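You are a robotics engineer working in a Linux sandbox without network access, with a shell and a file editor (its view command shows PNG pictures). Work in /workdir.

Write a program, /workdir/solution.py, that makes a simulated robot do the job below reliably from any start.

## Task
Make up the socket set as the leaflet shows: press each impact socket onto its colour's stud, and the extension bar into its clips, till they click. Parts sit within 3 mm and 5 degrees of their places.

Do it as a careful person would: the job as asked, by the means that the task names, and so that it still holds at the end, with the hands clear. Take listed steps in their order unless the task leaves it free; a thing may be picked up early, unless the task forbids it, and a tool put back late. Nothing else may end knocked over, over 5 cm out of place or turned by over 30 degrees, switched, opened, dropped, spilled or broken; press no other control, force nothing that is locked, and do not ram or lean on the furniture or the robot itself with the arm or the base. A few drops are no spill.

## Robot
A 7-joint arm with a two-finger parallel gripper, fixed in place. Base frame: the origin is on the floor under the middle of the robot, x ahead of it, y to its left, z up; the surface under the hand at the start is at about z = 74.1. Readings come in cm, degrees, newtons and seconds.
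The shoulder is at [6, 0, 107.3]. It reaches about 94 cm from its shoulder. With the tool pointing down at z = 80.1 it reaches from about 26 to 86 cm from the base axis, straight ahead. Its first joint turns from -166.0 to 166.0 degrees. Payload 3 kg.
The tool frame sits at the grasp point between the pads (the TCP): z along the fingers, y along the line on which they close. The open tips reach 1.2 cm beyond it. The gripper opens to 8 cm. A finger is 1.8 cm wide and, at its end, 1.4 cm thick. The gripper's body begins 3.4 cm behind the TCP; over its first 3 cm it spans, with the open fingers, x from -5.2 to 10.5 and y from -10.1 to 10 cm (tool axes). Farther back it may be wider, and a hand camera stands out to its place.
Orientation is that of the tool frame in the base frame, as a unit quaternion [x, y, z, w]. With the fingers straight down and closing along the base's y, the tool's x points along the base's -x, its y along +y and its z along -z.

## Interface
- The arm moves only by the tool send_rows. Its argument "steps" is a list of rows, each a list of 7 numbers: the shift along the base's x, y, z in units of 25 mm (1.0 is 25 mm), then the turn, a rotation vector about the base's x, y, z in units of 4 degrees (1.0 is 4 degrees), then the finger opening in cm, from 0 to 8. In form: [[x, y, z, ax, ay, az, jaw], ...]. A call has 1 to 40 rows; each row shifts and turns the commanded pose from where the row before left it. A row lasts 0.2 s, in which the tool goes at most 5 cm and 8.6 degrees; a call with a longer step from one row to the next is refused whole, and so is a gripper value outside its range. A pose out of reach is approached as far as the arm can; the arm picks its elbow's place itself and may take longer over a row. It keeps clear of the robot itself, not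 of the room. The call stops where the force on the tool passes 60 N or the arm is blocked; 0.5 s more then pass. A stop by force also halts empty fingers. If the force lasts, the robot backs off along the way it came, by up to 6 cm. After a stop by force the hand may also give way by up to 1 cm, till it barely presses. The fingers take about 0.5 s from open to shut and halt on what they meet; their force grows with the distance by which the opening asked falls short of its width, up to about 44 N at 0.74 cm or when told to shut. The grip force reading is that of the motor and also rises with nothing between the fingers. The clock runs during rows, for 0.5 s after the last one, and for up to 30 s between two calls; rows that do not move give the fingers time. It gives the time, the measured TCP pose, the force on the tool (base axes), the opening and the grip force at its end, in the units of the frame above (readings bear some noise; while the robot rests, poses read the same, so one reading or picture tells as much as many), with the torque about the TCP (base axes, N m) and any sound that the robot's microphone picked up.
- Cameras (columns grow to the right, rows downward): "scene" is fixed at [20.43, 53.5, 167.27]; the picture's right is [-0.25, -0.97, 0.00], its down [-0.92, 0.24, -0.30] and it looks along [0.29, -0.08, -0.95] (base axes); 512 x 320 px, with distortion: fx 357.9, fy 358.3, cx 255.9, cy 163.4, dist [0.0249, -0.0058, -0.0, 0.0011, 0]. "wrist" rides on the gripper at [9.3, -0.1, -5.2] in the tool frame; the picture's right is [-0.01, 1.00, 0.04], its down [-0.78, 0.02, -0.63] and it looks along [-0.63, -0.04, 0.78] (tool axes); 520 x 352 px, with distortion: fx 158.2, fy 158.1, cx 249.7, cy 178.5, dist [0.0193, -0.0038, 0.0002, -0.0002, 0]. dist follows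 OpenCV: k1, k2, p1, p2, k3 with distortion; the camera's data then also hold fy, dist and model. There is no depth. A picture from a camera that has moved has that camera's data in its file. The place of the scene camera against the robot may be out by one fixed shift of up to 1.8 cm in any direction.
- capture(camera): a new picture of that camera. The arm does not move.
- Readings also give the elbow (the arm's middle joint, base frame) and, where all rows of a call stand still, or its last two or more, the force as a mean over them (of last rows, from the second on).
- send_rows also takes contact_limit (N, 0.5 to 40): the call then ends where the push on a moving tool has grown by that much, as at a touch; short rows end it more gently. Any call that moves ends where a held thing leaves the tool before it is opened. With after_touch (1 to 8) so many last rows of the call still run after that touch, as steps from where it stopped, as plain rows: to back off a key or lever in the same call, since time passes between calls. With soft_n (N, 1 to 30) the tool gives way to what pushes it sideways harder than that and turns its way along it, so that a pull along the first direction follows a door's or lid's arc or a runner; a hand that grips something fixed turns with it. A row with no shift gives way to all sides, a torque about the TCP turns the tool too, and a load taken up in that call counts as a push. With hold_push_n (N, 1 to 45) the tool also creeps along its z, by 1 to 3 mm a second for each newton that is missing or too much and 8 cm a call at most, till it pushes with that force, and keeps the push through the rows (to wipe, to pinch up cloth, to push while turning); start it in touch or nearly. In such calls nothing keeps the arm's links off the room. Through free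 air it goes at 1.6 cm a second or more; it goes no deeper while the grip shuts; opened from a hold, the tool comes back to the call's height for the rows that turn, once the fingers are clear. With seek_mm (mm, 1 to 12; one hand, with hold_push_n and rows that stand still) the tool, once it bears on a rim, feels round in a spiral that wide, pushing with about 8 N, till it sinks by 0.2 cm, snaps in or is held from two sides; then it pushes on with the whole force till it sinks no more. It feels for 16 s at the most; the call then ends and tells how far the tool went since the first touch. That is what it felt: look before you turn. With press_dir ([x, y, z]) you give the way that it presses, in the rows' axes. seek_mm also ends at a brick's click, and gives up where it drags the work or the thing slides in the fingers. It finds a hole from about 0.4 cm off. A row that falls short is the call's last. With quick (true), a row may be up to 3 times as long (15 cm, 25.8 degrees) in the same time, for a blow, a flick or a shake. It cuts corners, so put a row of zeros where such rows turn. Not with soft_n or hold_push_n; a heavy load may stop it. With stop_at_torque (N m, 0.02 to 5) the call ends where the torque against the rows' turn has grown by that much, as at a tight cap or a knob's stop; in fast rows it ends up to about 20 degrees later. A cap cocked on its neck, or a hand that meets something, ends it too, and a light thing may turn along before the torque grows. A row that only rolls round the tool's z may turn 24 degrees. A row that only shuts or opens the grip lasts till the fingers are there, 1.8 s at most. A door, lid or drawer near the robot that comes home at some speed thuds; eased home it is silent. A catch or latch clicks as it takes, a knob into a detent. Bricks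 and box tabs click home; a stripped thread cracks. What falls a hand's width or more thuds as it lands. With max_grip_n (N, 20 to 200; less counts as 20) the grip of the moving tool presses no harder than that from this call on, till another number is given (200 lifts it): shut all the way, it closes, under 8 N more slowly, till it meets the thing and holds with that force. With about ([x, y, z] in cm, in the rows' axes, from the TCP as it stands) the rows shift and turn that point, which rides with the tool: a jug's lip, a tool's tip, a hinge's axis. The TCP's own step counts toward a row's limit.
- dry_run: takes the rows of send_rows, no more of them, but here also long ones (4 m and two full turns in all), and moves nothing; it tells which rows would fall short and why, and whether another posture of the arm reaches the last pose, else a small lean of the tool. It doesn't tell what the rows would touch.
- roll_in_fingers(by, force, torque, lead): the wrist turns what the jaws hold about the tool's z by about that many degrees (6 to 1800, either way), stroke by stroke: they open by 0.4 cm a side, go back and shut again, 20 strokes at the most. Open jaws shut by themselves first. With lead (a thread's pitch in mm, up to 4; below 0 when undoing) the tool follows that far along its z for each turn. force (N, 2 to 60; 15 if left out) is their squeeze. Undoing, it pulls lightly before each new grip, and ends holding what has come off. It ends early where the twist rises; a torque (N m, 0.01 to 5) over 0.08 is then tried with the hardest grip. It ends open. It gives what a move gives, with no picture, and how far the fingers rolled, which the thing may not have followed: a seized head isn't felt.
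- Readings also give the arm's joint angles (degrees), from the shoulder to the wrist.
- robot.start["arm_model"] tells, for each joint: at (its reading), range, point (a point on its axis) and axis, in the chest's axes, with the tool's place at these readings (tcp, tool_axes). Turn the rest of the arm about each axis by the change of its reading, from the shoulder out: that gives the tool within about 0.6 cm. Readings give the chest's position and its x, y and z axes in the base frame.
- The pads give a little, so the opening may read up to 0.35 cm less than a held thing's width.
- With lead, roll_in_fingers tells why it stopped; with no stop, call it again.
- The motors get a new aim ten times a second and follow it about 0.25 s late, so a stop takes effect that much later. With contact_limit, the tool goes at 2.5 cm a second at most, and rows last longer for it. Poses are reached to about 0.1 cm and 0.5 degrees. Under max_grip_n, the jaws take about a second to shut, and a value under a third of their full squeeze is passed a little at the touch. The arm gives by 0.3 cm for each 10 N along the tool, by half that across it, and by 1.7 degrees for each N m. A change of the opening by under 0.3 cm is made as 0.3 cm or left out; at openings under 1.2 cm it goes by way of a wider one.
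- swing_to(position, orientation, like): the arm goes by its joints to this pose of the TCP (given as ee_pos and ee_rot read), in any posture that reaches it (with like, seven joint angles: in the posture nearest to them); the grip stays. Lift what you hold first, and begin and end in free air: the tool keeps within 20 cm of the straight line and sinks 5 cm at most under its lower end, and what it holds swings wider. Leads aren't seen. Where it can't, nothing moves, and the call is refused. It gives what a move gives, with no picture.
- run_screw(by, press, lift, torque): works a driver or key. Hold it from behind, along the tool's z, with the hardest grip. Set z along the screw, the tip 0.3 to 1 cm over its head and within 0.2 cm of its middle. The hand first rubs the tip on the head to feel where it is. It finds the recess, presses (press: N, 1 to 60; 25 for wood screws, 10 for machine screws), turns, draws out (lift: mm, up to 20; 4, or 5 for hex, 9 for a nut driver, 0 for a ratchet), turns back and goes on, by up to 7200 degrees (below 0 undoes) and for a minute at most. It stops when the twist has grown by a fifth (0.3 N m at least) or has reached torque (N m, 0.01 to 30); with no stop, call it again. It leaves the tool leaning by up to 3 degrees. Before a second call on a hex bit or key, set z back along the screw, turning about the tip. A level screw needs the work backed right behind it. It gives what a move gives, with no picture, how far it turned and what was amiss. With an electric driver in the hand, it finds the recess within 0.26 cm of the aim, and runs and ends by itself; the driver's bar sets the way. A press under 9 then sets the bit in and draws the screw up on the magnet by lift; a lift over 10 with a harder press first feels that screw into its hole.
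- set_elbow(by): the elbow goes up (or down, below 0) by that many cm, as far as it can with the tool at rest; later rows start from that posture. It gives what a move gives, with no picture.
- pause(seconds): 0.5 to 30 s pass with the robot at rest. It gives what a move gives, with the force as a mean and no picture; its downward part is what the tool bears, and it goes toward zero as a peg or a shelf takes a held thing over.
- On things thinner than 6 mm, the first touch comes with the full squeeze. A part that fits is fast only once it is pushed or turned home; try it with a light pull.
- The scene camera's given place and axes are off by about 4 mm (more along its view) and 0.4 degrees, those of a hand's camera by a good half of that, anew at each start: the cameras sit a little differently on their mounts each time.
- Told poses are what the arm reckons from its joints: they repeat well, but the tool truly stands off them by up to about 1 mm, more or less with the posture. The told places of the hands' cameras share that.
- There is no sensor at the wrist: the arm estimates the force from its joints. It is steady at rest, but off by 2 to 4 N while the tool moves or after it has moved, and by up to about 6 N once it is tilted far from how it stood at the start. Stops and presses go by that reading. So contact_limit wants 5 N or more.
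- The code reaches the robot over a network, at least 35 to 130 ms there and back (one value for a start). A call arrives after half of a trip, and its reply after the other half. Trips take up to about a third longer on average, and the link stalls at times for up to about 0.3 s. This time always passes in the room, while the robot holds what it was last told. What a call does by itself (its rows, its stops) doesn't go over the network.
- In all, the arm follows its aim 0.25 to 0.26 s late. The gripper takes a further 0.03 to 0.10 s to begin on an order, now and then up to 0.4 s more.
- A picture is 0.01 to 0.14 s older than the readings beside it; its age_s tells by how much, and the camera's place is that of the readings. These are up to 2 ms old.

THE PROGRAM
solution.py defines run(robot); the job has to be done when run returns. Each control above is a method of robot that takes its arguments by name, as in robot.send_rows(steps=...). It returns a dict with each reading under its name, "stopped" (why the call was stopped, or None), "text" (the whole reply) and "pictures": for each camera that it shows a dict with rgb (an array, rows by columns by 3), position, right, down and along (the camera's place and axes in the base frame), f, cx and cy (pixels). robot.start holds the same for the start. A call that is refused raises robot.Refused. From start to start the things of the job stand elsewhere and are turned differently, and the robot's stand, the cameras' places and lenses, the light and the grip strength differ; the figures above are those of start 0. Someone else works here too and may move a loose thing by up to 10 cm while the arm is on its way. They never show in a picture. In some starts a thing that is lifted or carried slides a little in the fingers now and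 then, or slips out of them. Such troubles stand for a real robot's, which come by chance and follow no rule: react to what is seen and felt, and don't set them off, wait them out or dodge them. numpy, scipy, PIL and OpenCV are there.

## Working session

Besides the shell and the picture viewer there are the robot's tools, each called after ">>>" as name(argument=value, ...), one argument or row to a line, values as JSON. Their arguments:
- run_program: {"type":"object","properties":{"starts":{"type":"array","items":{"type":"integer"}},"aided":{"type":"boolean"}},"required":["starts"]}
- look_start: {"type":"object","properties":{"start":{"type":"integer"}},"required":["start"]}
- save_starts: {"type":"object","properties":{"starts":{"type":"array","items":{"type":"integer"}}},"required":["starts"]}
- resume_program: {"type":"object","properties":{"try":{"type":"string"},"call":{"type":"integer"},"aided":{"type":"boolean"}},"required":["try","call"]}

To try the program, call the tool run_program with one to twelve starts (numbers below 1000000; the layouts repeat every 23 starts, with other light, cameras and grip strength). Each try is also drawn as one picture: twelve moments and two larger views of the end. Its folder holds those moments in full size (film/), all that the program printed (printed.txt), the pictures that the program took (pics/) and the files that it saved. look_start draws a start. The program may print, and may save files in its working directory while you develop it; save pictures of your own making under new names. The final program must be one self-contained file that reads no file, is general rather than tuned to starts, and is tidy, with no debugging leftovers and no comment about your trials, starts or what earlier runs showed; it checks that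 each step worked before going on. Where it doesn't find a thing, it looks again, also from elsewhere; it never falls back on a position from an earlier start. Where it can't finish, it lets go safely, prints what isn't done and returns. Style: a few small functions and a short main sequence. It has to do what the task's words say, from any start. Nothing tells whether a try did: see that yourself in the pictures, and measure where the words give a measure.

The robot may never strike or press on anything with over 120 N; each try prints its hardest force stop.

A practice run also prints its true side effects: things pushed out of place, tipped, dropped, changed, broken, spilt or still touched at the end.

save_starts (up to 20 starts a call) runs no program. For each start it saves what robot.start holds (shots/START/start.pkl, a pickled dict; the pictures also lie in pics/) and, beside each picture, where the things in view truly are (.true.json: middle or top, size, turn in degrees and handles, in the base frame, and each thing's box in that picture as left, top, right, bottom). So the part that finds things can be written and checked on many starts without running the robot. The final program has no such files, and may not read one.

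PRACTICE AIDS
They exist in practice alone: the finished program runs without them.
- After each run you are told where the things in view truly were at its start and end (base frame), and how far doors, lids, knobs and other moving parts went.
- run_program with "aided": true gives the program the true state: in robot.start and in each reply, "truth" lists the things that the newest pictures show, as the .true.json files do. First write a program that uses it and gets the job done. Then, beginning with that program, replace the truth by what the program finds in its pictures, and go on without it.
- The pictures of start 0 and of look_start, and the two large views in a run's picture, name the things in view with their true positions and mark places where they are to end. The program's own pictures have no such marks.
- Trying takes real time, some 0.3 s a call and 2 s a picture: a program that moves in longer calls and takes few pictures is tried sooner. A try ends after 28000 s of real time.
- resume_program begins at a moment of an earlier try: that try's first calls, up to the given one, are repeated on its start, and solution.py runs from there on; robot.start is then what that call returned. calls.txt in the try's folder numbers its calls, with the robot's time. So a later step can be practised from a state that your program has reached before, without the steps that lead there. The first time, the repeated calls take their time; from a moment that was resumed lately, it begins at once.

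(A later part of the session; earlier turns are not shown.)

```bash
cd /workdir && cat src/00_head.py src/10_geometry.py src/20_kit.py src/30_arm.py src/40_view.py
```

```text
"""Make up the socket set: each socket onto its colour's stud, then the bar into its clips."""
from collections import namedtuple
from itertools import product

import cv2
import numpy as np
from numpy.linalg import inv
from scipy import ndimage
from scipy.spatial.transform import Rotation


class CannotFinish(Exception):
    """The job cannot go on; the message says why."""
# ---------------------------------------------------------------- geometry
# Poses are 4 x 4 matrices; lengths are in cm and angles in degrees.

X, Y, Z = np.eye(3)


def norm(v):
    return np.linalg.norm(v, axis=-1)


def unit(v):
    return v / np.maximum(norm(v), 1e-9)[..., None]


def angle(a, b):
    return np.degrees(np.arccos(np.clip(np.sum(unit(a) * unit(b), -1), -1, 1)))


def heading(v):
    return np.degrees(np.arctan2(v[..., 1], v[..., 0]))


def wrap(degrees, period=360):
    return (degrees + period / 2) % period - period / 2


def ring(degrees):
    """Level unit vectors with these headings."""
    a = np.radians(degrees)
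    return np.stack([np.cos(a), np.sin(a), np.zeros_like(a)], -1)


def ramp(value, zero, one):
    return np.clip((value - zero) / (one - zero), 0, 1)


def shift(offset):
    pose = np.eye(4)
    pose[:3, 3] = offset
    return pose


def turn(rotvec):
    pose = np.eye(4)
    pose[:3, :3] = cv2.Rodrigues(np.radians(np.asarray(rotvec, float)))[0]
    return pose


def turn_of(pose):
    return Rotation.from_matrix(pose[..., :3, :3]).as_rotvec(degrees=True)


def lean(start, end):
    """The shortest turn that takes one direction to another."""
    return turn(unit(np.cross(start, end)) * angle(start, end))


def frame(origin, z, x=Z):
    """The pose with this z axis whose x axis is nearest to the given one."""
    z = unit(z)
    y = np.cross(z, x)
    y = unit(y if norm(y) > 1e-6 else np.cross(z, X))
    pose = shift(origin)
    pose[:3, :3] = np.column_stack([np.cross(y, z), y, z])
    return pose


def apply(pose, points):
    return points @ pose[:3, :3].T + pose[:3, 3]


def grid(xs, ys, zs):
    return np.stack(np.meshgrid(xs, ys, zs, indexing="ij"), -1).reshape(-1, 3).astype(float)
# ---------------------------------------------------------------- the kit
# Nominal measures; the kit's actual scale is measured on the holder. The holder's frame
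# lies in the middle of its top, x along the rows, y toward the row of large sockets.

Colour = namedtuple("Colour", "hue spread saturation")
WHITE = Colour(0, 180, 0)
SOCKETS = {  # by size in mm, in the leaflet's order: radius, length, stud's x and y, colour
    24: (1.74, 4.0, -2.9, 5.4, Colour(88, 32, 0.42)),  # green
    22: (1.61, 3.8, -8.7, 5.4, Colour(1, 11, 0.8)),  # orange
    30: (2.16, 4.0, 8.7, 5.4, Colour(-47, 20, 0.27)),  # pink
    27: (1.95, 4.0, 2.9, 5.4, Colour(-93, 28, 0.27)),  # purple
    17: (1.28, 3.8, -2.9, -0.4, Colour(27, 12, 0.8)),  # yellow
    15: (1.25, 3.8, -8.7, -0.4, WHITE),
    21: (1.54, 3.8, 8.7, -0.4, Colour(183, 25, 0.4)),  # blue
    19: (1.40, 3.8, 2.9, -0.4, Colour(-25, 15, 0.65)),  # red
}
TABLE_COLOUR = Colour(110, 55, 0.08)
BOARD_COLOUR = Colour(9, 15, 0.22)
DISC_MARGIN = 0.3  # a stud's coloured disc is this much wider than its socket
PLATE = np.array([23.7, 16.8, 1.45])
STUD_HEIGHT = 1.3
SQUARE = 0.65  # half the width of a stud, and of a square hole
BOARD_HEIGHT = 0.92
BAND = (0.02, 0.34)  # a socket's coloured band, in socket lengths from its middle
BAR_SECTIONS = [(1.2, -7.0, -4.6), (0.8, -4.6, 5.7), (0.66, 5.7, 7.0)]  # radius, from, to
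BAR_SEAT = np.array([0, -5.8, 1.6])
HOLDER_BOXES = ([((0, 0, -PLATE[2] / 2), PLATE / 2)]  # middles and half sizes
                + [((x, -5.8, 1.1), (0.6, 1.3, 1.1)) for x in (-2.5, 2.5)]
                + [((x, y, 0), (SQUARE, SQUARE, STUD_HEIGHT)) for _, _, x, y, _ in SOCKETS.values()])


def solid_gap(*gaps):
    """Signed distance from a solid, given the distances from its crossed slabs."""
    outside = np.sqrt(sum(np.maximum(gap, 0) ** 2 for gap in gaps))
    return outside + np.minimum(np.maximum.reduce(gaps), 0)


class Part:
    """A socket or the bar. Its frame lies in its middle: z points away from the end with
    the square hole, x at one of that hole's flats."""

    def __init__(self, name, sections, ends, seat, colour=None):
        self.name, self.sections, self.seat, self.colour = name, sections, seat, colour
        self.ends = ends  # the polygon on each end: number of flats, and half the width across them
        self.is_socket = colour is not None
        self.radius, self.length = sections[:, 0].max(), 2 * sections[-1, 2]
        self.pose = None  # where it was last seen closely
        self.leads = []  # (score, pose) of glimpses that are still to be checked
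        self.failed_grasps = []
        self.clicked = False

    def gap(self, pose, points):
        local = apply(inv(pose), points)
        out, z = norm(local[..., :2]), local[..., 2]
        return np.minimum.reduce([solid_gap(out - radius, np.maximum(low - z, z - high))
                                  for radius, low, high in self.sections])

    def hull(self):
        return np.vstack([radius * ring(np.arange(0, 360, 30)) + z * Z
                          for radius, low, high in self.sections for z in np.linspace(low, high, 4)])

    def rest_height(self, axis):
        """How high its middle is over its lowest point."""
        return max(radius * norm(axis[:2]) - min(low * axis[2], high * axis[2])
                   for radius, low, high in self.sections)


def make_parts(scale):
    square = (4, scale * SQUARE)
    sockets = [Part(f"{size} mm socket", scale * np.array([(radius, -length / 2, length / 2)]),
                    (square, (6, scale * size / 20)), shift(scale * np.array([x, y, length / 2])), colour)
               for size, (radius, length, x, y, colour) in SOCKETS.items()]
    bar = Part("extension bar", scale * np.array(BAR_SECTIONS), (square, square), frame(scale * BAR_SEAT, X))
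    return sockets + [bar]
# ---------------------------------------------------------------- the arm

DOWN = np.diag([-1.0, 1.0, -1.0, 1.0])
OPEN = 8.0
Posture = namedtuple("Posture", "elbow wrist hinge slack twist roll")


def finger_points(jaw, side):
    """Points on one finger, in the tool frame."""
    return np.vstack([grid([-half, 0, half], side * (jaw / 2 + np.array([0, thick])), [z])
                      for z, half, thick in ((1.2, 0.87, 1.4), (0.3, 0.88, 1.65), (-0.6, 0.9, 1.95),
                                             (-1.6, 1.0, 2.3), (-2.7, 1.05, 2.65))])


def body_points(lens):
    """Points on the gripper's body, its camera and the last link, in the tool frame."""
    across = np.linspace(-10.1, 10.1, 13)
    return np.vstack([grid([-2.0, 0, 2.0], across, [-3.4]),
                      grid([-5.25, 4.0], across, [-4.65, -9.0]),
                      grid([-2.5, 0, 2.5], [-10.4, 10.4], [-6.0, -9.5]),
                      grid([5.5, 7.0], [-1.5, 1.5], [-5.5]),
                      grid([-8.3], [-3, 0, 3], [-13.0, -16.0]),
                      lens + grid([-1.2, 0.45], [-1.8, 0, 1.8], [-0.05]),
                      lens + grid([1.5], [-1.8, 0, 1.8], [-1.8, -4.0])]
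                     + [5 * ring(np.arange(0, 360, 30)) - z * Z for z in (12, 16, 20, 25)])


class Arm:
    """Moves the tool, and knows what the arm can reach."""

    def __init__(self, robot):
        self.robot = robot
        model = robot.start["arm_model"]
        point, axis = np.array(model["point"]), np.array(model["axis"])
        self.shoulder = point[0] + robot.start["chest position"]
        self.upper, self.fore = norm(point[3] - point[0]), norm(point[4] - point[3])
        self.skew = np.radians(angle(point[4] - point[3], axis[4]))
        self.hand_length = (model["tcp"] - point[4]) @ axis[6]
        self.crank = norm(np.cross(model["tcp"] - point[4], axis[6]))
        self.roll_range = np.array(model["range"][6])
        self.jaw, self.clicks = OPEN, 0
        self.read(robot.start)
        self.aim = self.pose

    def read(self, reply):
        self.pose = shift(reply["ee_pos"])
        self.pose[:3, :3] = Rotation.from_quat(reply["ee_rot"]).as_matrix()
        self.force, self.gap = np.array(reply["ft_force"]), reply["finger_gap"]
        self.joints = np.array(reply["joint angles"])
        self.clicks += any(sound in str(reply.get("heard")) for sound in ("snap", "click"))

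    def posture(self, poses):
        """The arm's posture, elbow up, for each of these tool poses."""
        z = poses[..., :3, 2]
        wrist = top = poses[..., :3, 3] - self.hand_length * z - self.shoulder
        for _ in range(4):
            out, span = unit(wrist * [1, 1, 0]), np.clip(norm(wrist), 10, self.upper + self.fore - 1e-6)
            bend = np.arccos((span ** 2 + self.fore ** 2 - self.upper ** 2) / (2 * span * self.fore))
            slope = (np.arcsin(unit(wrist)[..., 2]) - bend)[..., None]
            forearm = out * np.cos(slope - self.skew) + Z * np.sin(slope - self.skew)
            left, hinge = np.cross(Z, out), np.cross(forearm, z)
            hinge = hinge * np.sign(np.sum(hinge * left, -1))[..., None] + 0.05 * left
            crank = unit(np.cross(z, hinge))
            wrist, hinge = top - self.crank * crank, np.cross(crank, z)
        elbow = wrist - self.fore * (out * np.cos(slope) + Z * np.sin(slope))
        roll = np.degrees(np.arctan2(*(np.sum(hinge * poses[..., :3, i], -1) for i in (0, 1))))
        middle = self.roll_range.mean()
        return Posture(elbow + self.shoulder, wrist + self.shoulder, hinge,
                       self.upper + self.fore - norm(wrist), angle(hinge, left), middle + wrap(roll - middle))

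    def strain(self, poses):
        """A cost that grows toward the limits of the arm and is infinite beyond them."""
        posture = self.posture(poses)
        spare_roll = np.minimum(posture.roll - self.roll_range[0], self.roll_range[1] - posture.roll)
        cost = (4 * ramp(posture.slack, 2.5, 0) ** 2 + 4 * ramp(posture.slack, 38, 48)
                + 2 * ramp(spare_roll, 25, 8) + 4 * ramp(posture.twist, 55, 90))
        return np.where((posture.slack < 0.05) | (posture.slack > 48) | (spare_roll < 8), np.inf, cost)

    def polar(self, pose):
        """Bearing, distance, height, sideways and inward lean, and spin of a tool pose."""
        offset = pose[:3, 3] - self.shoulder
        local = turn(-heading(offset) * Z) @ pose
        tilt = lean(-Z, local[:3, 2])
        roll = self.posture(pose).roll
        spin = wrap(heading((inv(tilt) @ local @ DOWN)[:3, 0]) + roll) - roll
        return np.array([heading(offset), norm(offset[:2]), pose[2, 3], *turn_of(tilt)[:2], spin])

    def from_polar(self, bearing, distance, height, sideways, inward, spin):
        return (shift(self.shoulder * [1, 1, 0]) @ turn(bearing * Z) @ shift([distance, 0, height])
                @ turn([sideways, inward, 0]) @ turn(spin * Z) @ DOWN)

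    def path(self, goals, step=4.5):
        """One pose a row through the goals: round the base, and within the wrist's range."""
        poses = [self.aim]
        for goal in goals:
            start, end = self.polar(poses[-1]), self.polar(goal)
            change = end - start
            way = norm(np.array([np.radians(change[0]) * max(start[1], end[1]), *change[1:3]]))
            tilt = np.radians(max(norm(start[3:5]), norm(end[3:5])))
            swing = np.hypot(change[0] + change[5], norm(change[3:5]) + tilt * abs(change[0]))
            rows = int(np.ceil(max(way / step, swing / 7.5, 1)))
            pace = np.array([0.5] + [1.0] * (rows - 1) + [0.5] if step > 1 and rows > 1 else [1.0] * rows)
            poses += [self.from_polar(*(start + share * change)) for share in np.cumsum(pace) / rows]
        return poses[1:]

    def follow(self, poses, free=True, **options):
        """Send one row for each pose; tells whether the tool went the whole way. After a move
        that ends in free air, the reckoned aim is drawn toward the measured pose."""
        for first in range(0, len(poses), 40):
            chunk = poses[first:first + 40]
            rows = [np.r_[(b - a)[:3, 3] / 2.5, turn_of(b @ inv(a)) / 4, self.jaw].tolist()
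                    for a, b in zip([self.aim] + chunk, chunk)]
            reply = self.robot.send_rows(steps=rows, **options)
            self.read(reply)
            if reply["stopped"] or "out of reach" in reply["text"]:
                self.aim = self.pose
                return False
            self.aim = chunk[-1]
        if free:
            error = inv(self.aim) @ self.pose
            self.aim = self.aim @ shift(0.4 * error[:3, 3]) @ turn(0.4 * turn_of(error))
        return True

    def move(self, goal, step=2.0, **options):
        return self.follow(self.path([goal], step), **options)

    def set_jaw(self, opening):
        self.jaw = float(min(opening, OPEN))
        self.follow([self.aim] * 2, free=False)
# ---------------------------------------------------------------- pictures


def tint(colour):
    """A vector that hardly changes in a shadow: its heading is the hue, its length the saturation."""
    return np.log(colour + 0.03) @ unit(np.float32([[1, 0, -1], [-1, 2, -1]])).T


def sample(image, pixels):
    """The image's values at these pixels; NaN outside of it."""
    flat = pixels.reshape(-1, 2).astype(np.float32)
    rows = np.pad(flat, ((0, 1024 - len(flat) % 1024), (0, 0))).reshape(-1, 1024, 2)
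    values = cv2.remap(image, rows, None, cv2.INTER_LINEAR, borderValue=(np.nan,) * 4)
    return values.reshape(-1, *image.shape[2:])[:len(flat)].reshape(pixels.shape[:-1] + image.shape[2:])


def known_mean(values, least=0.5):
    """The mean along the last axis without the NaNs; it fades if less than that share is known."""
    return np.nansum(values, -1) / np.maximum(np.isfinite(values).sum(-1), least * values.shape[-1])


class Camera:
    """What is learnt about a camera: its white, and the errors of its told data
    (shift, turn, and shift of the picture's centre)."""

    def __init__(self):
        self.white, self.error = None, np.zeros(8)

    def learn_white(self, colours, share):
        """Take this share of the colours, the lightest that aren't overexposed, for white."""
        colours = np.reshape(colours, (-1, 3))
        colours = colours[np.nan_to_num(colours.max(1), nan=255) < 252]
        if len(colours):
            self.white = np.median(colours[colours.min(1) >= np.quantile(colours.min(1), 1 - share)], 0)


class View:
    """One picture, with the means to go between it and the base frame."""

    def __init__(self, picture, camera):
        self.camera, self.rgb = camera, picture["rgb"].astype(np.float32)
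        self.told = frame(picture["position"], np.array(picture["along"]), np.array(picture["right"]))
        self.focal = np.array([picture["f"], picture.get("fy", picture["f"])])
        self.centre = np.array([picture["cx"], picture["cy"]]) - 0.5
        self.distortion = np.array(picture.get("dist", np.zeros(5)), float)
        self.widest = np.sum((0.56 * np.array(self.rgb.shape[1::-1]) / self.focal) ** 2)

    @property
    def pose(self):
        return self.told @ shift(self.camera.error[:3]) @ turn(self.camera.error[3:6])

    @property
    def eye(self):
        return apply(self.told, self.camera.error[:3])

    def distort(self, flat):
        x, y = flat[..., 0], flat[..., 1]
        k1, k2, p1, p2, k3 = self.distortion
        r = np.minimum(x * x + y * y, self.widest)
        gain = 1 + r * (k1 + r * (k2 + r * k3)) + 2 * np.clip(p1 * y + p2 * x, -0.1, 0.1)
        return np.stack([x * gain + p2 * r, y * gain + p1 * r], -1)

    def project(self, points):
        local = apply(inv(self.pose), points)
        flat = local[..., :2] / np.maximum(local[..., 2:], 0.01)
        return self.distort(flat) * self.focal + self.centre + self.camera.error[6:]

    def rays(self, pixels):
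        flat = seen = (pixels - self.centre - self.camera.error[6:]) / self.focal
        for _ in range(8):
            flat = flat + seen - self.distort(flat)
        return unit(flat @ self.pose[:3, :2].T + self.pose[:3, 2])

    def zoom(self, points):
        """Pixels to a cm at these points."""
        return self.focal[0] / np.maximum(apply(inv(self.pose), points)[..., 2], 1)

    def read(self, layer, points):
        return sample(layer, self.project(points))

    def cover(self, points):
        """A mask of what the convex hull of these points covers."""
        corners = np.clip(self.project(points), -5000, 5000).round().astype(np.int32)
        mask = np.zeros(self.rgb.shape[:2], np.uint8)
        return cv2.dilate(cv2.fillConvexPoly(mask, cv2.convexHull(corners), 1), np.ones((5, 5))) > 0

    def blank_hand(self, tool, jaw):
        """Mark the pixels that show the gripper itself as unknown."""
        for side in (-1, 1):
            finger = finger_points(jaw, side)
            for piece in (finger[:18], np.vstack([finger[12:], finger[-6:] - Z])):
                self.rgb[self.cover(apply(tool, piece))] = np.nan
        self.rgb[self.cover(apply(tool, grid([2.0], np.linspace(-11, 11, 9), [-3.4, -6.5])))] = np.nan

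    def develop(self):
        """Work out the layers in which things are sought."""
        colour = cv2.GaussianBlur(self.rgb, (3, 3), 0.5) / self.camera.white
        self.tint, self.value = tint(colour), colour.max(-1) + 0.02
        self.likenesses = {WHITE: ramp(norm(self.tint), 0.26, 0.14)}
        self.ground = np.maximum(self.likeness(TABLE_COLOUR), self.likeness(BOARD_COLOUR))
        return self

    def likeness(self, colour):
        """For each pixel, from 0 to 1, how like this colour it is, be it light or dark."""
        if colour not in self.likenesses:
            self.likenesses[colour] = (ramp(abs(wrap(heading(self.tint) - colour.hue)) - colour.spread, 6, -1)
                                       * ramp(norm(self.tint) / colour.saturation, 0.5, 0.95))
        return self.likenesses[colour]
```

```bash
cd /workdir && cat src/50_edges.py src/52_holder.py src/54_parts.py
```

```text
# ---------------------------------------------------------------- fitting outlines to edges
# An outline is an array of points, each with the direction of the edge that it lies on.


def arc(radius, height, degrees):
    return np.stack([radius * ring(degrees) + height * Z, ring(degrees + 90)], 1)


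def line(start, end, count):
    points = np.linspace(start, end, count)
    return np.stack([points, np.tile(unit(points[-1] - points[0]), (count, 1))], 1)


def carry(pose, outlines):
    return np.concatenate(outlines) @ pose[:3, :3].T + [pose[:3, 3], np.zeros(3)]


def polygon(flats, half_width, height):
    corners = half_width / np.cos(np.pi / flats) * ring((np.arange(flats + 1) + 0.5) * 360 / flats) + height * Z
    return np.concatenate([line(0.8 * a + 0.2 * b, 0.2 * a + 0.8 * b, 4) for a, b in zip(corners, corners[1:])])


def part_outline(part, eye, rolled):
    """The edges that the part shows to this eye, all in its own frame. Unless it is known
    how the part is rolled, a circle stands in for the polygon on its end."""
    facing, half = heading(eye), part.length / 2
    if part.is_socket:
        sides = [(0.96 * part.radius, -0.9 * half, -0.3 * half), (part.radius, 0.1 * half, 0.9 * half)]
        ends = [(0.96 * part.radius, -half), (part.radius, half)]
        pieces = [arc(part.radius, share * part.length, facing + np.linspace(-55, 55, 12)) for share in BAND]
    else:
        sides = [(radius, low + 0.7, high - 0.2) for radius, low, high in part.sections[:2]]
        ends, pieces = [(part.radius, -half), (part.sections[2, 0], half)], []
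    for (radius, low, high), side in product(sides, (-1, 1)):
        grazing = radius * ring(facing + side * np.degrees(np.arccos(min(1, radius / norm(eye[:2])))))
        pieces.append(line(grazing + low * Z, grazing + high * Z, int(5 + 1.5 * (high - low))))
    end_on = norm(eye[:2]) - part.radius < 0.12 * abs(eye[2])
    pieces = [] if end_on else pieces
    for (radius, end), (flats, half_width) in zip(ends, part.ends):
        openness = unit(eye - end * Z)[2] * np.sign(end)
        if openness > 0.3:
            around = np.arange(0, 360, 15)
            pieces += [arc(radius, end, around)] * int(radius > 1.2 * half_width)
            pieces.append(polygon(flats, half_width, end) if rolled else arc(1.07 * half_width, end, around))
        elif not end_on:
            pieces.append(arc(radius, end, facing + 180 * (openness > 0) + np.linspace(-65, 65, 12)))
    return np.concatenate(pieces)


def hidden(points, eye, blockers):
    """Which points lie behind one of these (part, pose)."""
    steps = points[:, None] + np.arange(0.3, 9, 0.5)[:, None] * unit(eye - points)[:, None]
    behind = np.zeros(len(points), bool)
    for part, pose in blockers:
        behind |= part.gap(pose, steps).min(1) < -0.08
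    return behind


def contrast_across(view, outline, offsets, lightness):
    """For each point of an outline: its pixel, the normal there, and the contrast along that normal,
    in which a change of mere lightness counts by the given share."""
    pixels = view.project(outline[:, 0])
    along = unit(view.project(outline[:, 0] + 0.01 * outline[:, 1]) - pixels)
    normals = along[:, ::-1] * [1, -1]
    across = pixels[:, None] + offsets[:, None] * normals[:, None]
    profiles = sum(sample(view.rgb, across + step * along[:, None]) for step in (-1, 0, 1)) / 3
    change = ndimage.gaussian_filter1d(profiles / view.camera.white, 1.6, 1, order=1, mode="nearest", truncate=2.5)
    return pixels, normals, norm(change - (1 - lightness) * change.mean(-1, keepdims=True))


def find_edges(view, outline, reach, blockers=(), lightness=0.4):
    """The edge within reach (cm) of each point of an outline: its place, its normal,
    and whether there is one (NaN where the point is not in sight)."""
    reach = np.clip(reach * view.zoom(outline[:, :1]), 1.6, 14)
    offsets = np.arange(-reach.max() - 1.5, reach.max() + 1.6, 0.5)
    pixels, normals, contrast = contrast_across(view, outline, offsets, lightness)
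    seen = ~np.any(np.isnan(contrast) & (abs(offsets) < reach / 2), 1) & ~hidden(outline[:, 0], view.eye, blockers)
    before, middle, after, offsets = contrast[:, :-2], contrast[:, 1:-1], contrast[:, 2:], offsets[1:-1]
    peaks = np.where((middle >= before) & (middle > after) & (abs(offsets) < reach), middle, 0)
    best = np.arange(len(peaks)), np.argmax(peaks * np.exp(-(offsets / reach) ** 2 / 2), 1)
    found = peaks[best] > 0.003
    offset = offsets + (before - after) / np.minimum(before - 2 * middle + after, -1e-6) / 4
    return pixels + np.where(found, offset[best], 0)[:, None] * normals, normals, np.where(seen, found, np.nan)


def fit_outline(views, outline_for, guess, reaches, pull, **options):
    """The values for which outline_for(values, view) lies on the edges in the views while pull(values)
    stays small, and for each view the share of the outline in sight that then lies on an edge."""
    def errors(values):
        return np.concatenate([np.sum((view.project(outline_for(values, view)[:, 0]) - places) * normals, 1)
                               for view, (places, normals, _) in zip(views, edges)] + [pull(values)])

    values = np.array(guess, float)
    for reach in reaches:
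        edges = [find_edges(view, outline_for(values, view), reach, **options) for view in views]
        found = np.concatenate([found for _, _, found in edges])
        start = left = errors(values)
        slopes = np.stack([errors(values + nudge) - start for nudge in 1e-3 * np.eye(len(values))], 1) / 1e-3
        for tolerance in np.geomspace(10 * reach, max(2 * reach, 0.4), 8):
            weights = np.ones(len(start))
            weights[:len(found)] = (found == 1) / np.hypot(tolerance, left[:len(found)])
            change = np.linalg.lstsq(slopes * weights[:, None], -start * weights, rcond=None)[0]
            left = start + slopes @ change
        values = values + change
    zooms = [view.zoom(outline_for(values, view)[:, 0]) for view in views]
    on_edge = found * (abs(errors(values)[:len(found)]) < np.maximum(0.9, 0.06 * np.concatenate(zooms)))
    on_edge = np.split(on_edge, np.cumsum([len(zoom) for zoom in zooms])[:-1])
    return values, np.array([known_mean(points, 0.25) for points in on_edge])
# ---------------------------------------------------------------- finding the holder


def spot_holder(view, centre, span, scales, seated=()):
    """The best (score, pose, scale) of the holder at the height of the centre and within span of it."""
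    step = 0.5
    across = np.arange(-span - 14, span + 14, step)
    cells = (centre + grid(across, across, [0])).reshape(len(across), -1, 3)
    pixels, seated = view.project(cells), {part.colour: part for part in seated}
    plate = np.nan_to_num(sample(view.likeness(WHITE), pixels), nan=0.3)
    marks = [(plate / 8, np.array([x, y, 0])) for x in (-10.5, -5.8, 5.8, 10.5) for y in (-7.2, 2.3)]
    for _, _, x, y, colour in SOCKETS.values():
        if colour in seated:
            middles = cells.reshape(-1, 3) + seated[colour].length / 2 * Z
            mark = rate_socket(view, seated[colour], middles, np.tile(Z, (len(middles), 1))).reshape(plate.shape)
        else:
            pale = colour._replace(saturation=0.7 * colour.saturation)
            mark = cv2.blur(np.nan_to_num(sample(view.likeness(pale), pixels), nan=0.2), (7, 7))
        marks.append((mark.astype(np.float32), np.array([x, y, 0])))
    best, inner = (0, None, None), np.arange(-span, span, step)
    for yaw, scale in product(range(0, 360, 4), scales):
        total = 0
        for mark, place in marks:
            i, j, _ = np.round((14 + scale * apply(turn(yaw * Z), place)) / step).astype(int)
            total = total + mark[i:i + len(inner), j:j + len(inner)]
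        if total.max() > best[0]:
            i, j = np.unravel_index(total.argmax(), total.shape)
            best = total.max(), shift(centre + [inner[i], inner[j], 0]) @ turn(yaw * Z), scale
    return best


def holder_outline():
    """The rims of the coloured discs, at nominal size."""
    return np.concatenate([carry(shift([x, y, 0]), [arc(radius + DISC_MARGIN, 0, np.arange(0, 360, 12))])
                           for radius, _, x, y, _ in SOCKETS.values()])


def fit_holder(views, pose, scale, reaches, calibrate=False):
    """The pose and scale of the bare holder; with calibrate, the errors of the camera's data are learnt too."""
    camera, shape = views[0].camera, holder_outline()
    spread = np.array([9, 9, 9, 90, 9] + [0.3, 0.3, 0.3, 0.4, 0.4, 0.4, 1.5, 1.5] * calibrate)

    def placed(values):
        return shift(values[:3]) @ pose @ turn(values[3] * Z), scale + values[4] / 10

    def outline_for(values, view):
        if calibrate:
            camera.error = values[5:]
        holder, size = placed(values)
        return carry(holder, [shape * [[size], [1]]])

    guess = np.r_[np.zeros(5), camera.error][:len(spread)]
    values, on_edge = fit_outline(views, outline_for, guess, reaches, pull=lambda values: values / spread)
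    return *placed(values), on_edge


def sight_holder(view, near, span):
    """The pose and scale of the bare holder as this view alone shows them, or None."""
    score, pose, scale = spot_holder(view, near, span, (0.94, 1.0, 1.06))
    pose, scale, on_edge = fit_holder([view], pose, scale, (0.8, 0.5, 0.3))
    return (pose, scale) if score > 3.5 and on_edge[0] > 0.7 else None


def calibrate(views, near):
    """Learn the camera's errors and its white from the views in which the holder stands as in the
    last one that shows it; gives the holder's pose and scale, or None if there are too few such views."""
    sightings = [(view, *sighting) for view in views if (sighting := sight_holder(view, near, 14))]
    sightings = [(view, pose, scale) for view, pose, scale in sightings
                 if norm((pose - sightings[-1][1])[:2, 3]) < 2.5 and angle(pose[:3, 0], sightings[-1][1][:3, 0]) < 2]
    if len(sightings) < 5:
        return None
    views, poses, scales = zip(*sightings)
    eyes, middles = np.array([view.eye for view in views]), np.array(poses)[:, :3, 3]
    across = np.eye(3) - unit(middles - eyes)[:, None] * unit(middles - eyes)[..., None]
    middle = np.linalg.solve(across.sum(0), np.einsum("nij,nj->i", across, eyes))
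    scale = np.median(scales * norm(middle - eyes) / norm(middles - eyes))
    pose, scale, on_edge = fit_holder(views, frame(middle, Z, poses[-1][:3, 0]), scale,
                                      (0.9, 0.8, 0.6, 0.4, 0.25), calibrate=True)
    views = [view for view, share in zip(views, on_edge) if share > 0.75]
    if len(views) < 6 or sum(norm(view.eye - middle) < 26 for view in views) < 3:
        return None
    pose, scale, _ = fit_holder(views, pose, scale, (0.25, 0.15), calibrate=True)
    disc = apply(pose, scale * ([*SOCKETS[15][2:4], 0] + 1.2 * ring(np.arange(0, 360, 15))))
    views[0].camera.learn_white([view.read(view.rgb, disc) for view in views], 0.5)
    return pose, scale


def track_holder(view, pose, scale, seated, blockers, reach=0.5):
    """The holder's pose near this one, and the share of its discs and seated sockets that the view bears out."""
    shape = [holder_outline() * [[scale], [1]]]
    shape += [carry(part.seat, [part_outline(part, apply(inv(pose @ part.seat), view.eye), False)[::2]])
              for part in seated]

    def placed(values):
        return pose @ shift([*values[:2], 0]) @ turn(values[2] * Z)

    values, on_edge = fit_outline([view], lambda values, _: carry(placed(values), shape), np.zeros(3),
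                                  np.geomspace(reach, 0.15, 5), lambda values: values / [0.5, 0.5, 3],
                                  blockers=blockers + [(part, pose @ part.seat) for part in seated])
    return placed(values), on_edge[0]
# ---------------------------------------------------------------- finding the parts


def facing_points(view, middles, axes):
    """A function that lays points (toward the eye, sideways, along the axis) on each of these cylinders."""
    toward = view.eye - middles
    toward = unit(toward - axes * np.sum(toward * axes, -1, keepdims=True))
    frames = np.stack([toward, np.cross(axes, toward), axes], 1)
    return lambda points: view.project(middles[:, None] + points @ frames)


def hoops(radius, heights, degrees):
    return np.vstack([radius * ring(np.array(degrees)) + height * Z for height in heights])


def rate_socket(view, part, middles, axes):
    """From 0 to 1, how well the view shows this socket at each of these places:
    a band of its colour on a body that is darker than the band and than the ground."""
    place, radius, length = facing_points(view, middles, axes), part.radius, part.length
    near = np.where(np.sum((view.eye - middles) * axes, -1) > 0, 1, -1)[:, None, None] * Z + X + Y
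    band, above, below = (place(hoops(radius, length * np.array(heights), range(-56, 57, 28)))
                          for heights in ([0.1, 0.26], [0.44], [-0.07, -0.43]))
    inside, outside = (place(near * np.vstack([
        hoops(radius + out, [-0.4 * length, 0, 0.4 * length], (-88, 88)),
        hoops(radius + out, [length / 2 + max(out, 0)], range(100, 261, 40)),
        hoops(radius + max(out, 0), [-length / 2 - out], range(-60, 61, 40))])) for out in (-0.22, 0.3))
    likeness = view.likeness(part.colour)
    light = known_mean(sample(view.value, band), 0.1) + 1e-3
    stands_out = np.maximum(ramp(sample(view.value, outside) / sample(view.value, inside), 1.0, 1.5),
                            ramp(sample(view.ground, outside) - sample(view.ground, inside), 0, 0.7))
    score = known_mean(sample(likeness, band)) * known_mean(stands_out, 0.7) ** 2
    score *= known_mean(ramp(sample(view.value, inside), 0.6, 0.3)) * np.where(axes[:, 2] < -0.5, 0.6, 1)
    end = place(near * np.vstack([hoops(share * radius, [length / 2], range(0, 360, 60)) for share in (0.5, 0.85)]))
    as_light = sample(view.value, end) / (known_mean(sample(view.value, outside), 0.1)[:, None] + 1e-3)
    score *= known_mean(1 - sample(view.ground, end) * ramp(as_light, 0.5, 0.8), 0.2)
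    for wall in (above, below):
        share = sample(view.value, wall) / light[:, None]
        unlike = ramp(share, 0.9, 0.4) if part.colour == WHITE else 1 - sample(likeness, wall) * ramp(share, 0.4, 0.9)
        score *= 0.1 + 0.9 * known_mean(unlike)
    return score * (ramp(light, 0.2, 0.4) if part.colour == WHITE else ramp(light, 0.08, 0.14))


def rate_bar(view, part, middles, axes):
    """From 0 to 1, how well the view shows the bar at each of these places: grey, and unlike what is beside it."""
    place, score = facing_points(view, middles, axes), 1
    (thick, start, neck), (shaft, _, _), (tip, _, end) = part.sections
    for radius, heights, outward in ((thick, np.linspace(start + 0.4, neck - 0.3, 3), None),
                                     (shaft, np.linspace(neck + 1.1, 0, 4), None),
                                     (tip, np.linspace(1.5, end - 0.5, 5), None),
                                     (thick, [start + 0.4], -Z), (tip, [end - 0.4], Z)):
        inner = hoops(0.6 * radius, heights, (-90, 90))
        outer = hoops(radius + 0.5, heights, (-90, 90)) if outward is None else inner + (0.6 + radius / 2) * outward
        inner, outer = place(inner), place(outer)
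        unlike = (ramp(norm(sample(view.tint, inner) - sample(view.tint, outer)), 0.04, 0.25)
                  + 0.5 * ramp(abs(np.log(sample(view.value, inner) / sample(view.value, outer))), 0.1, 0.6))
        grey = sample(view.likeness(WHITE), inner) * ramp(sample(view.value, inner), 0.1, 0.22)
        score = score * (0.1 + 0.9 * known_mean(grey * np.minimum(unlike, 1), 0.3)) ** (1 if outward is None else 0.4)
    return score


def rate(view, part, middles, axes):
    return (rate_socket if part.is_socket else rate_bar)(view, part, middles, axes)


def seed_rays(view, part, height, near, within):
    """Rays through the pixels that look most like the part's band or shaft, where they pass near that place."""
    size = int(view.focal[0] * part.radius / max(view.eye[2] - height, 8)) // 2 * 2 + 3
    if part.is_socket:
        darkest = cv2.erode(np.nan_to_num(view.value, nan=1), np.ones((size + 2, size + 2)))
        promise = view.likeness(part.colour) * ramp(view.value / darkest, 1, 4) * ramp(darkest, 0.5, 0.25)
        promise = np.nan_to_num(promise * ramp(view.value, 0.08, 0.5 if part.colour == WHITE else 0.2))
    else:
        grey = np.nan_to_num(view.likeness(WHITE) * ramp(view.value, 0.1, 0.3))
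        promise = grey - cv2.blur(grey, (4 * size + 1,) * 2)
    promise = cv2.GaussianBlur(promise, (0, 0), size / 5)
    rows, columns = np.nonzero((promise == cv2.dilate(promise, np.ones((size, size)))) & (promise > 0.04))
    rays = view.rays(np.stack([columns, rows], 1)[np.argsort(-promise[rows, columns])])
    spots = view.eye + rays * (height - view.eye[2]) / np.minimum(rays[:, 2:], -0.01)
    return rays[norm((spots - near)[:, :2]) < within][:150]


def improve(view, part, middles, axes, spreads):
    """Hill-climb from each of these places; gives the scores, middles and axes reached."""
    random, rows = np.random.default_rng(0), np.arange(len(middles))
    for spread in spreads:
        moves, tilts = random.normal(0, spread, (2, 40, 3)) * np.linspace(0, 1.5, 40)[:, None]
        middles, axes = middles[:, None] + moves * [1, 1, 0.3], unit(axes[:, None] + tilts * [1, 1, 0.3] / part.length)
        scores = rate(view, part, middles.reshape(-1, 3), axes.reshape(-1, 3)).reshape(len(rows), -1)
        scores, middles, axes = (values[rows, scores.argmax(1)] for values in (scores, middles, axes))
    return scores, middles, axes


def spot_part(view, part, ground, near, within, count=4):
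    """The likeliest (score, pose) of the part, lying or standing at about that ground height near a place."""
    rays = seed_rays(view, part, ground + 2, near, within)[:, None]
    if part.is_socket:
        axes = np.vstack([Z, -Z, ring(np.arange(0, 360, 20))])
        seen = 0.18 * part.length * axes - part.radius * unit(rays - axes * np.sum(rays * axes, -1, keepdims=True))
    else:
        axes = np.repeat(ring(np.arange(0, 360, 6)), 9, 0)
        seen = axes * np.tile(np.linspace(-6, 4, 9), 60)[:, None] + 0 * rays
    heights = ground + np.array([part.rest_height(axis) for axis in axes]) + seen[..., 2]
    middles = view.eye + rays * ((heights - view.eye[2]) / rays[..., 2])[..., None] - seen
    if not len(rays):
        return []
    scores = rate(view, part, middles.reshape(-1, 3), np.tile(axes, (len(rays), 1))).reshape(len(rays), -1)
    scores[scores < np.sort(scores, 1)[:, -3:-2]] = 0
    best = np.unravel_index(np.argsort(-scores, None)[:10 * count], scores.shape)
    scores, middles, axes = improve(view, part, middles[best], axes[best[1]], (0.6, 0.5, 0.35, 0.25, 0.15))
    found = []
    for i in np.argsort(-scores):
        if all(norm(middles[i] - pose[:3, 3]) > 1.5 or axes[i] @ pose[:3, 2] < 0.7 for _, pose in found):
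            found.append((scores[i], frame(middles[i], axes[i])))
    return found[:count]


def fit_part(views, part, pose, reaches, spread, blockers=(), rolled=False):
    """The pose, near this one, at which the part's outline lies on the edges, and the share of it that does in
    each view. The spread tells how far it may be off: along the base's x, y and z, and in swing, lean and roll."""
    level = frame(pose[:3, 3], pose[:3, 2])
    shapes = {view: part_outline(part, apply(inv(pose), view.eye), rolled) for view in views}

    def placed(values):
        return shift(values[:3]) @ level @ turn(values[3:]) @ inv(level) @ pose

    values, on_edge = fit_outline(views, lambda values, view: carry(placed(values), [shapes[view]]), np.zeros(6),
                                  reaches, lambda values: values / spread, blockers=blockers,
                                  lightness=0.4 if part.is_socket else 0.12)
    return placed(values), on_edge


def find_roll(views, part, pose):
    """The pose, rolled round the part's axis as the polygons on its ends and the numbers on a socket show.
    A number is printed at each corner of the square hole."""
    rolls, around = np.arange(0, 180, 2), np.arange(0, 360, 2)
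    merit = np.zeros(len(rolls))
    for view in views:
        eye = apply(inv(pose), view.eye)
        for end, shape in zip((-part.length / 2, part.length / 2), part.ends):
            openness = unit(eye - end * Z)[2] * np.sign(end)
            if openness > 0.2:
                outlines = np.concatenate([carry(pose @ turn(roll * Z), [polygon(*shape, end)]) for roll in rolls])
                contrast = contrast_across(view, outlines, np.arange(-2, 2.1, 0.5), 1)[2][:, 4]
                strength = known_mean(np.sqrt(contrast).reshape(len(rolls), -1))
                merit += openness * (strength - strength.mean()) / (strength.mean() + 0.02)
        if part.is_socket:
            wall = hoops(0.96 * part.radius, part.length * np.linspace(-0.37, -0.14, 8), around)
            ink = np.log(view.read(view.value, apply(pose, wall)).reshape(8, -1).max(0))
            weight = np.isfinite(ink) * ramp(np.sum(unit(eye - wall[:len(around)]) * ring(around), 1), 0.25, 0.8)
            numbers = ramp(abs(wrap(around - rolls[:, None] - 45, 90)) * np.radians(part.radius) / part.ends[0][1], 1.15, 0.85)
            shading = np.c_[np.ones(len(around)), ring(around)[:, :2]] * weight[:, None]
            flatten = (np.eye(len(around)) - shading @ np.linalg.pinv(shading)) * weight
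            merit += weight.max() * unit(numbers @ flatten.T) @ unit(flatten @ np.nan_to_num(ink))
    return pose @ turn(rolls[merit.argmax()] * Z)


def measure_part(views, part, pose, blockers=(), reach=0.5):
    """The part's exact pose near this one, and the share of its outline that each view bears out."""
    spread = [1, 1, 0.2, 20 if abs(pose[2, 2]) < 0.7 else 4, 4, 10]
    pose, _ = fit_part(views, part, pose, (reach, 0.7 * reach, 0.25), spread, blockers)
    return fit_part(views, part, find_roll(views, part, pose), (0.25, 0.15), spread, blockers, rolled=True)
```

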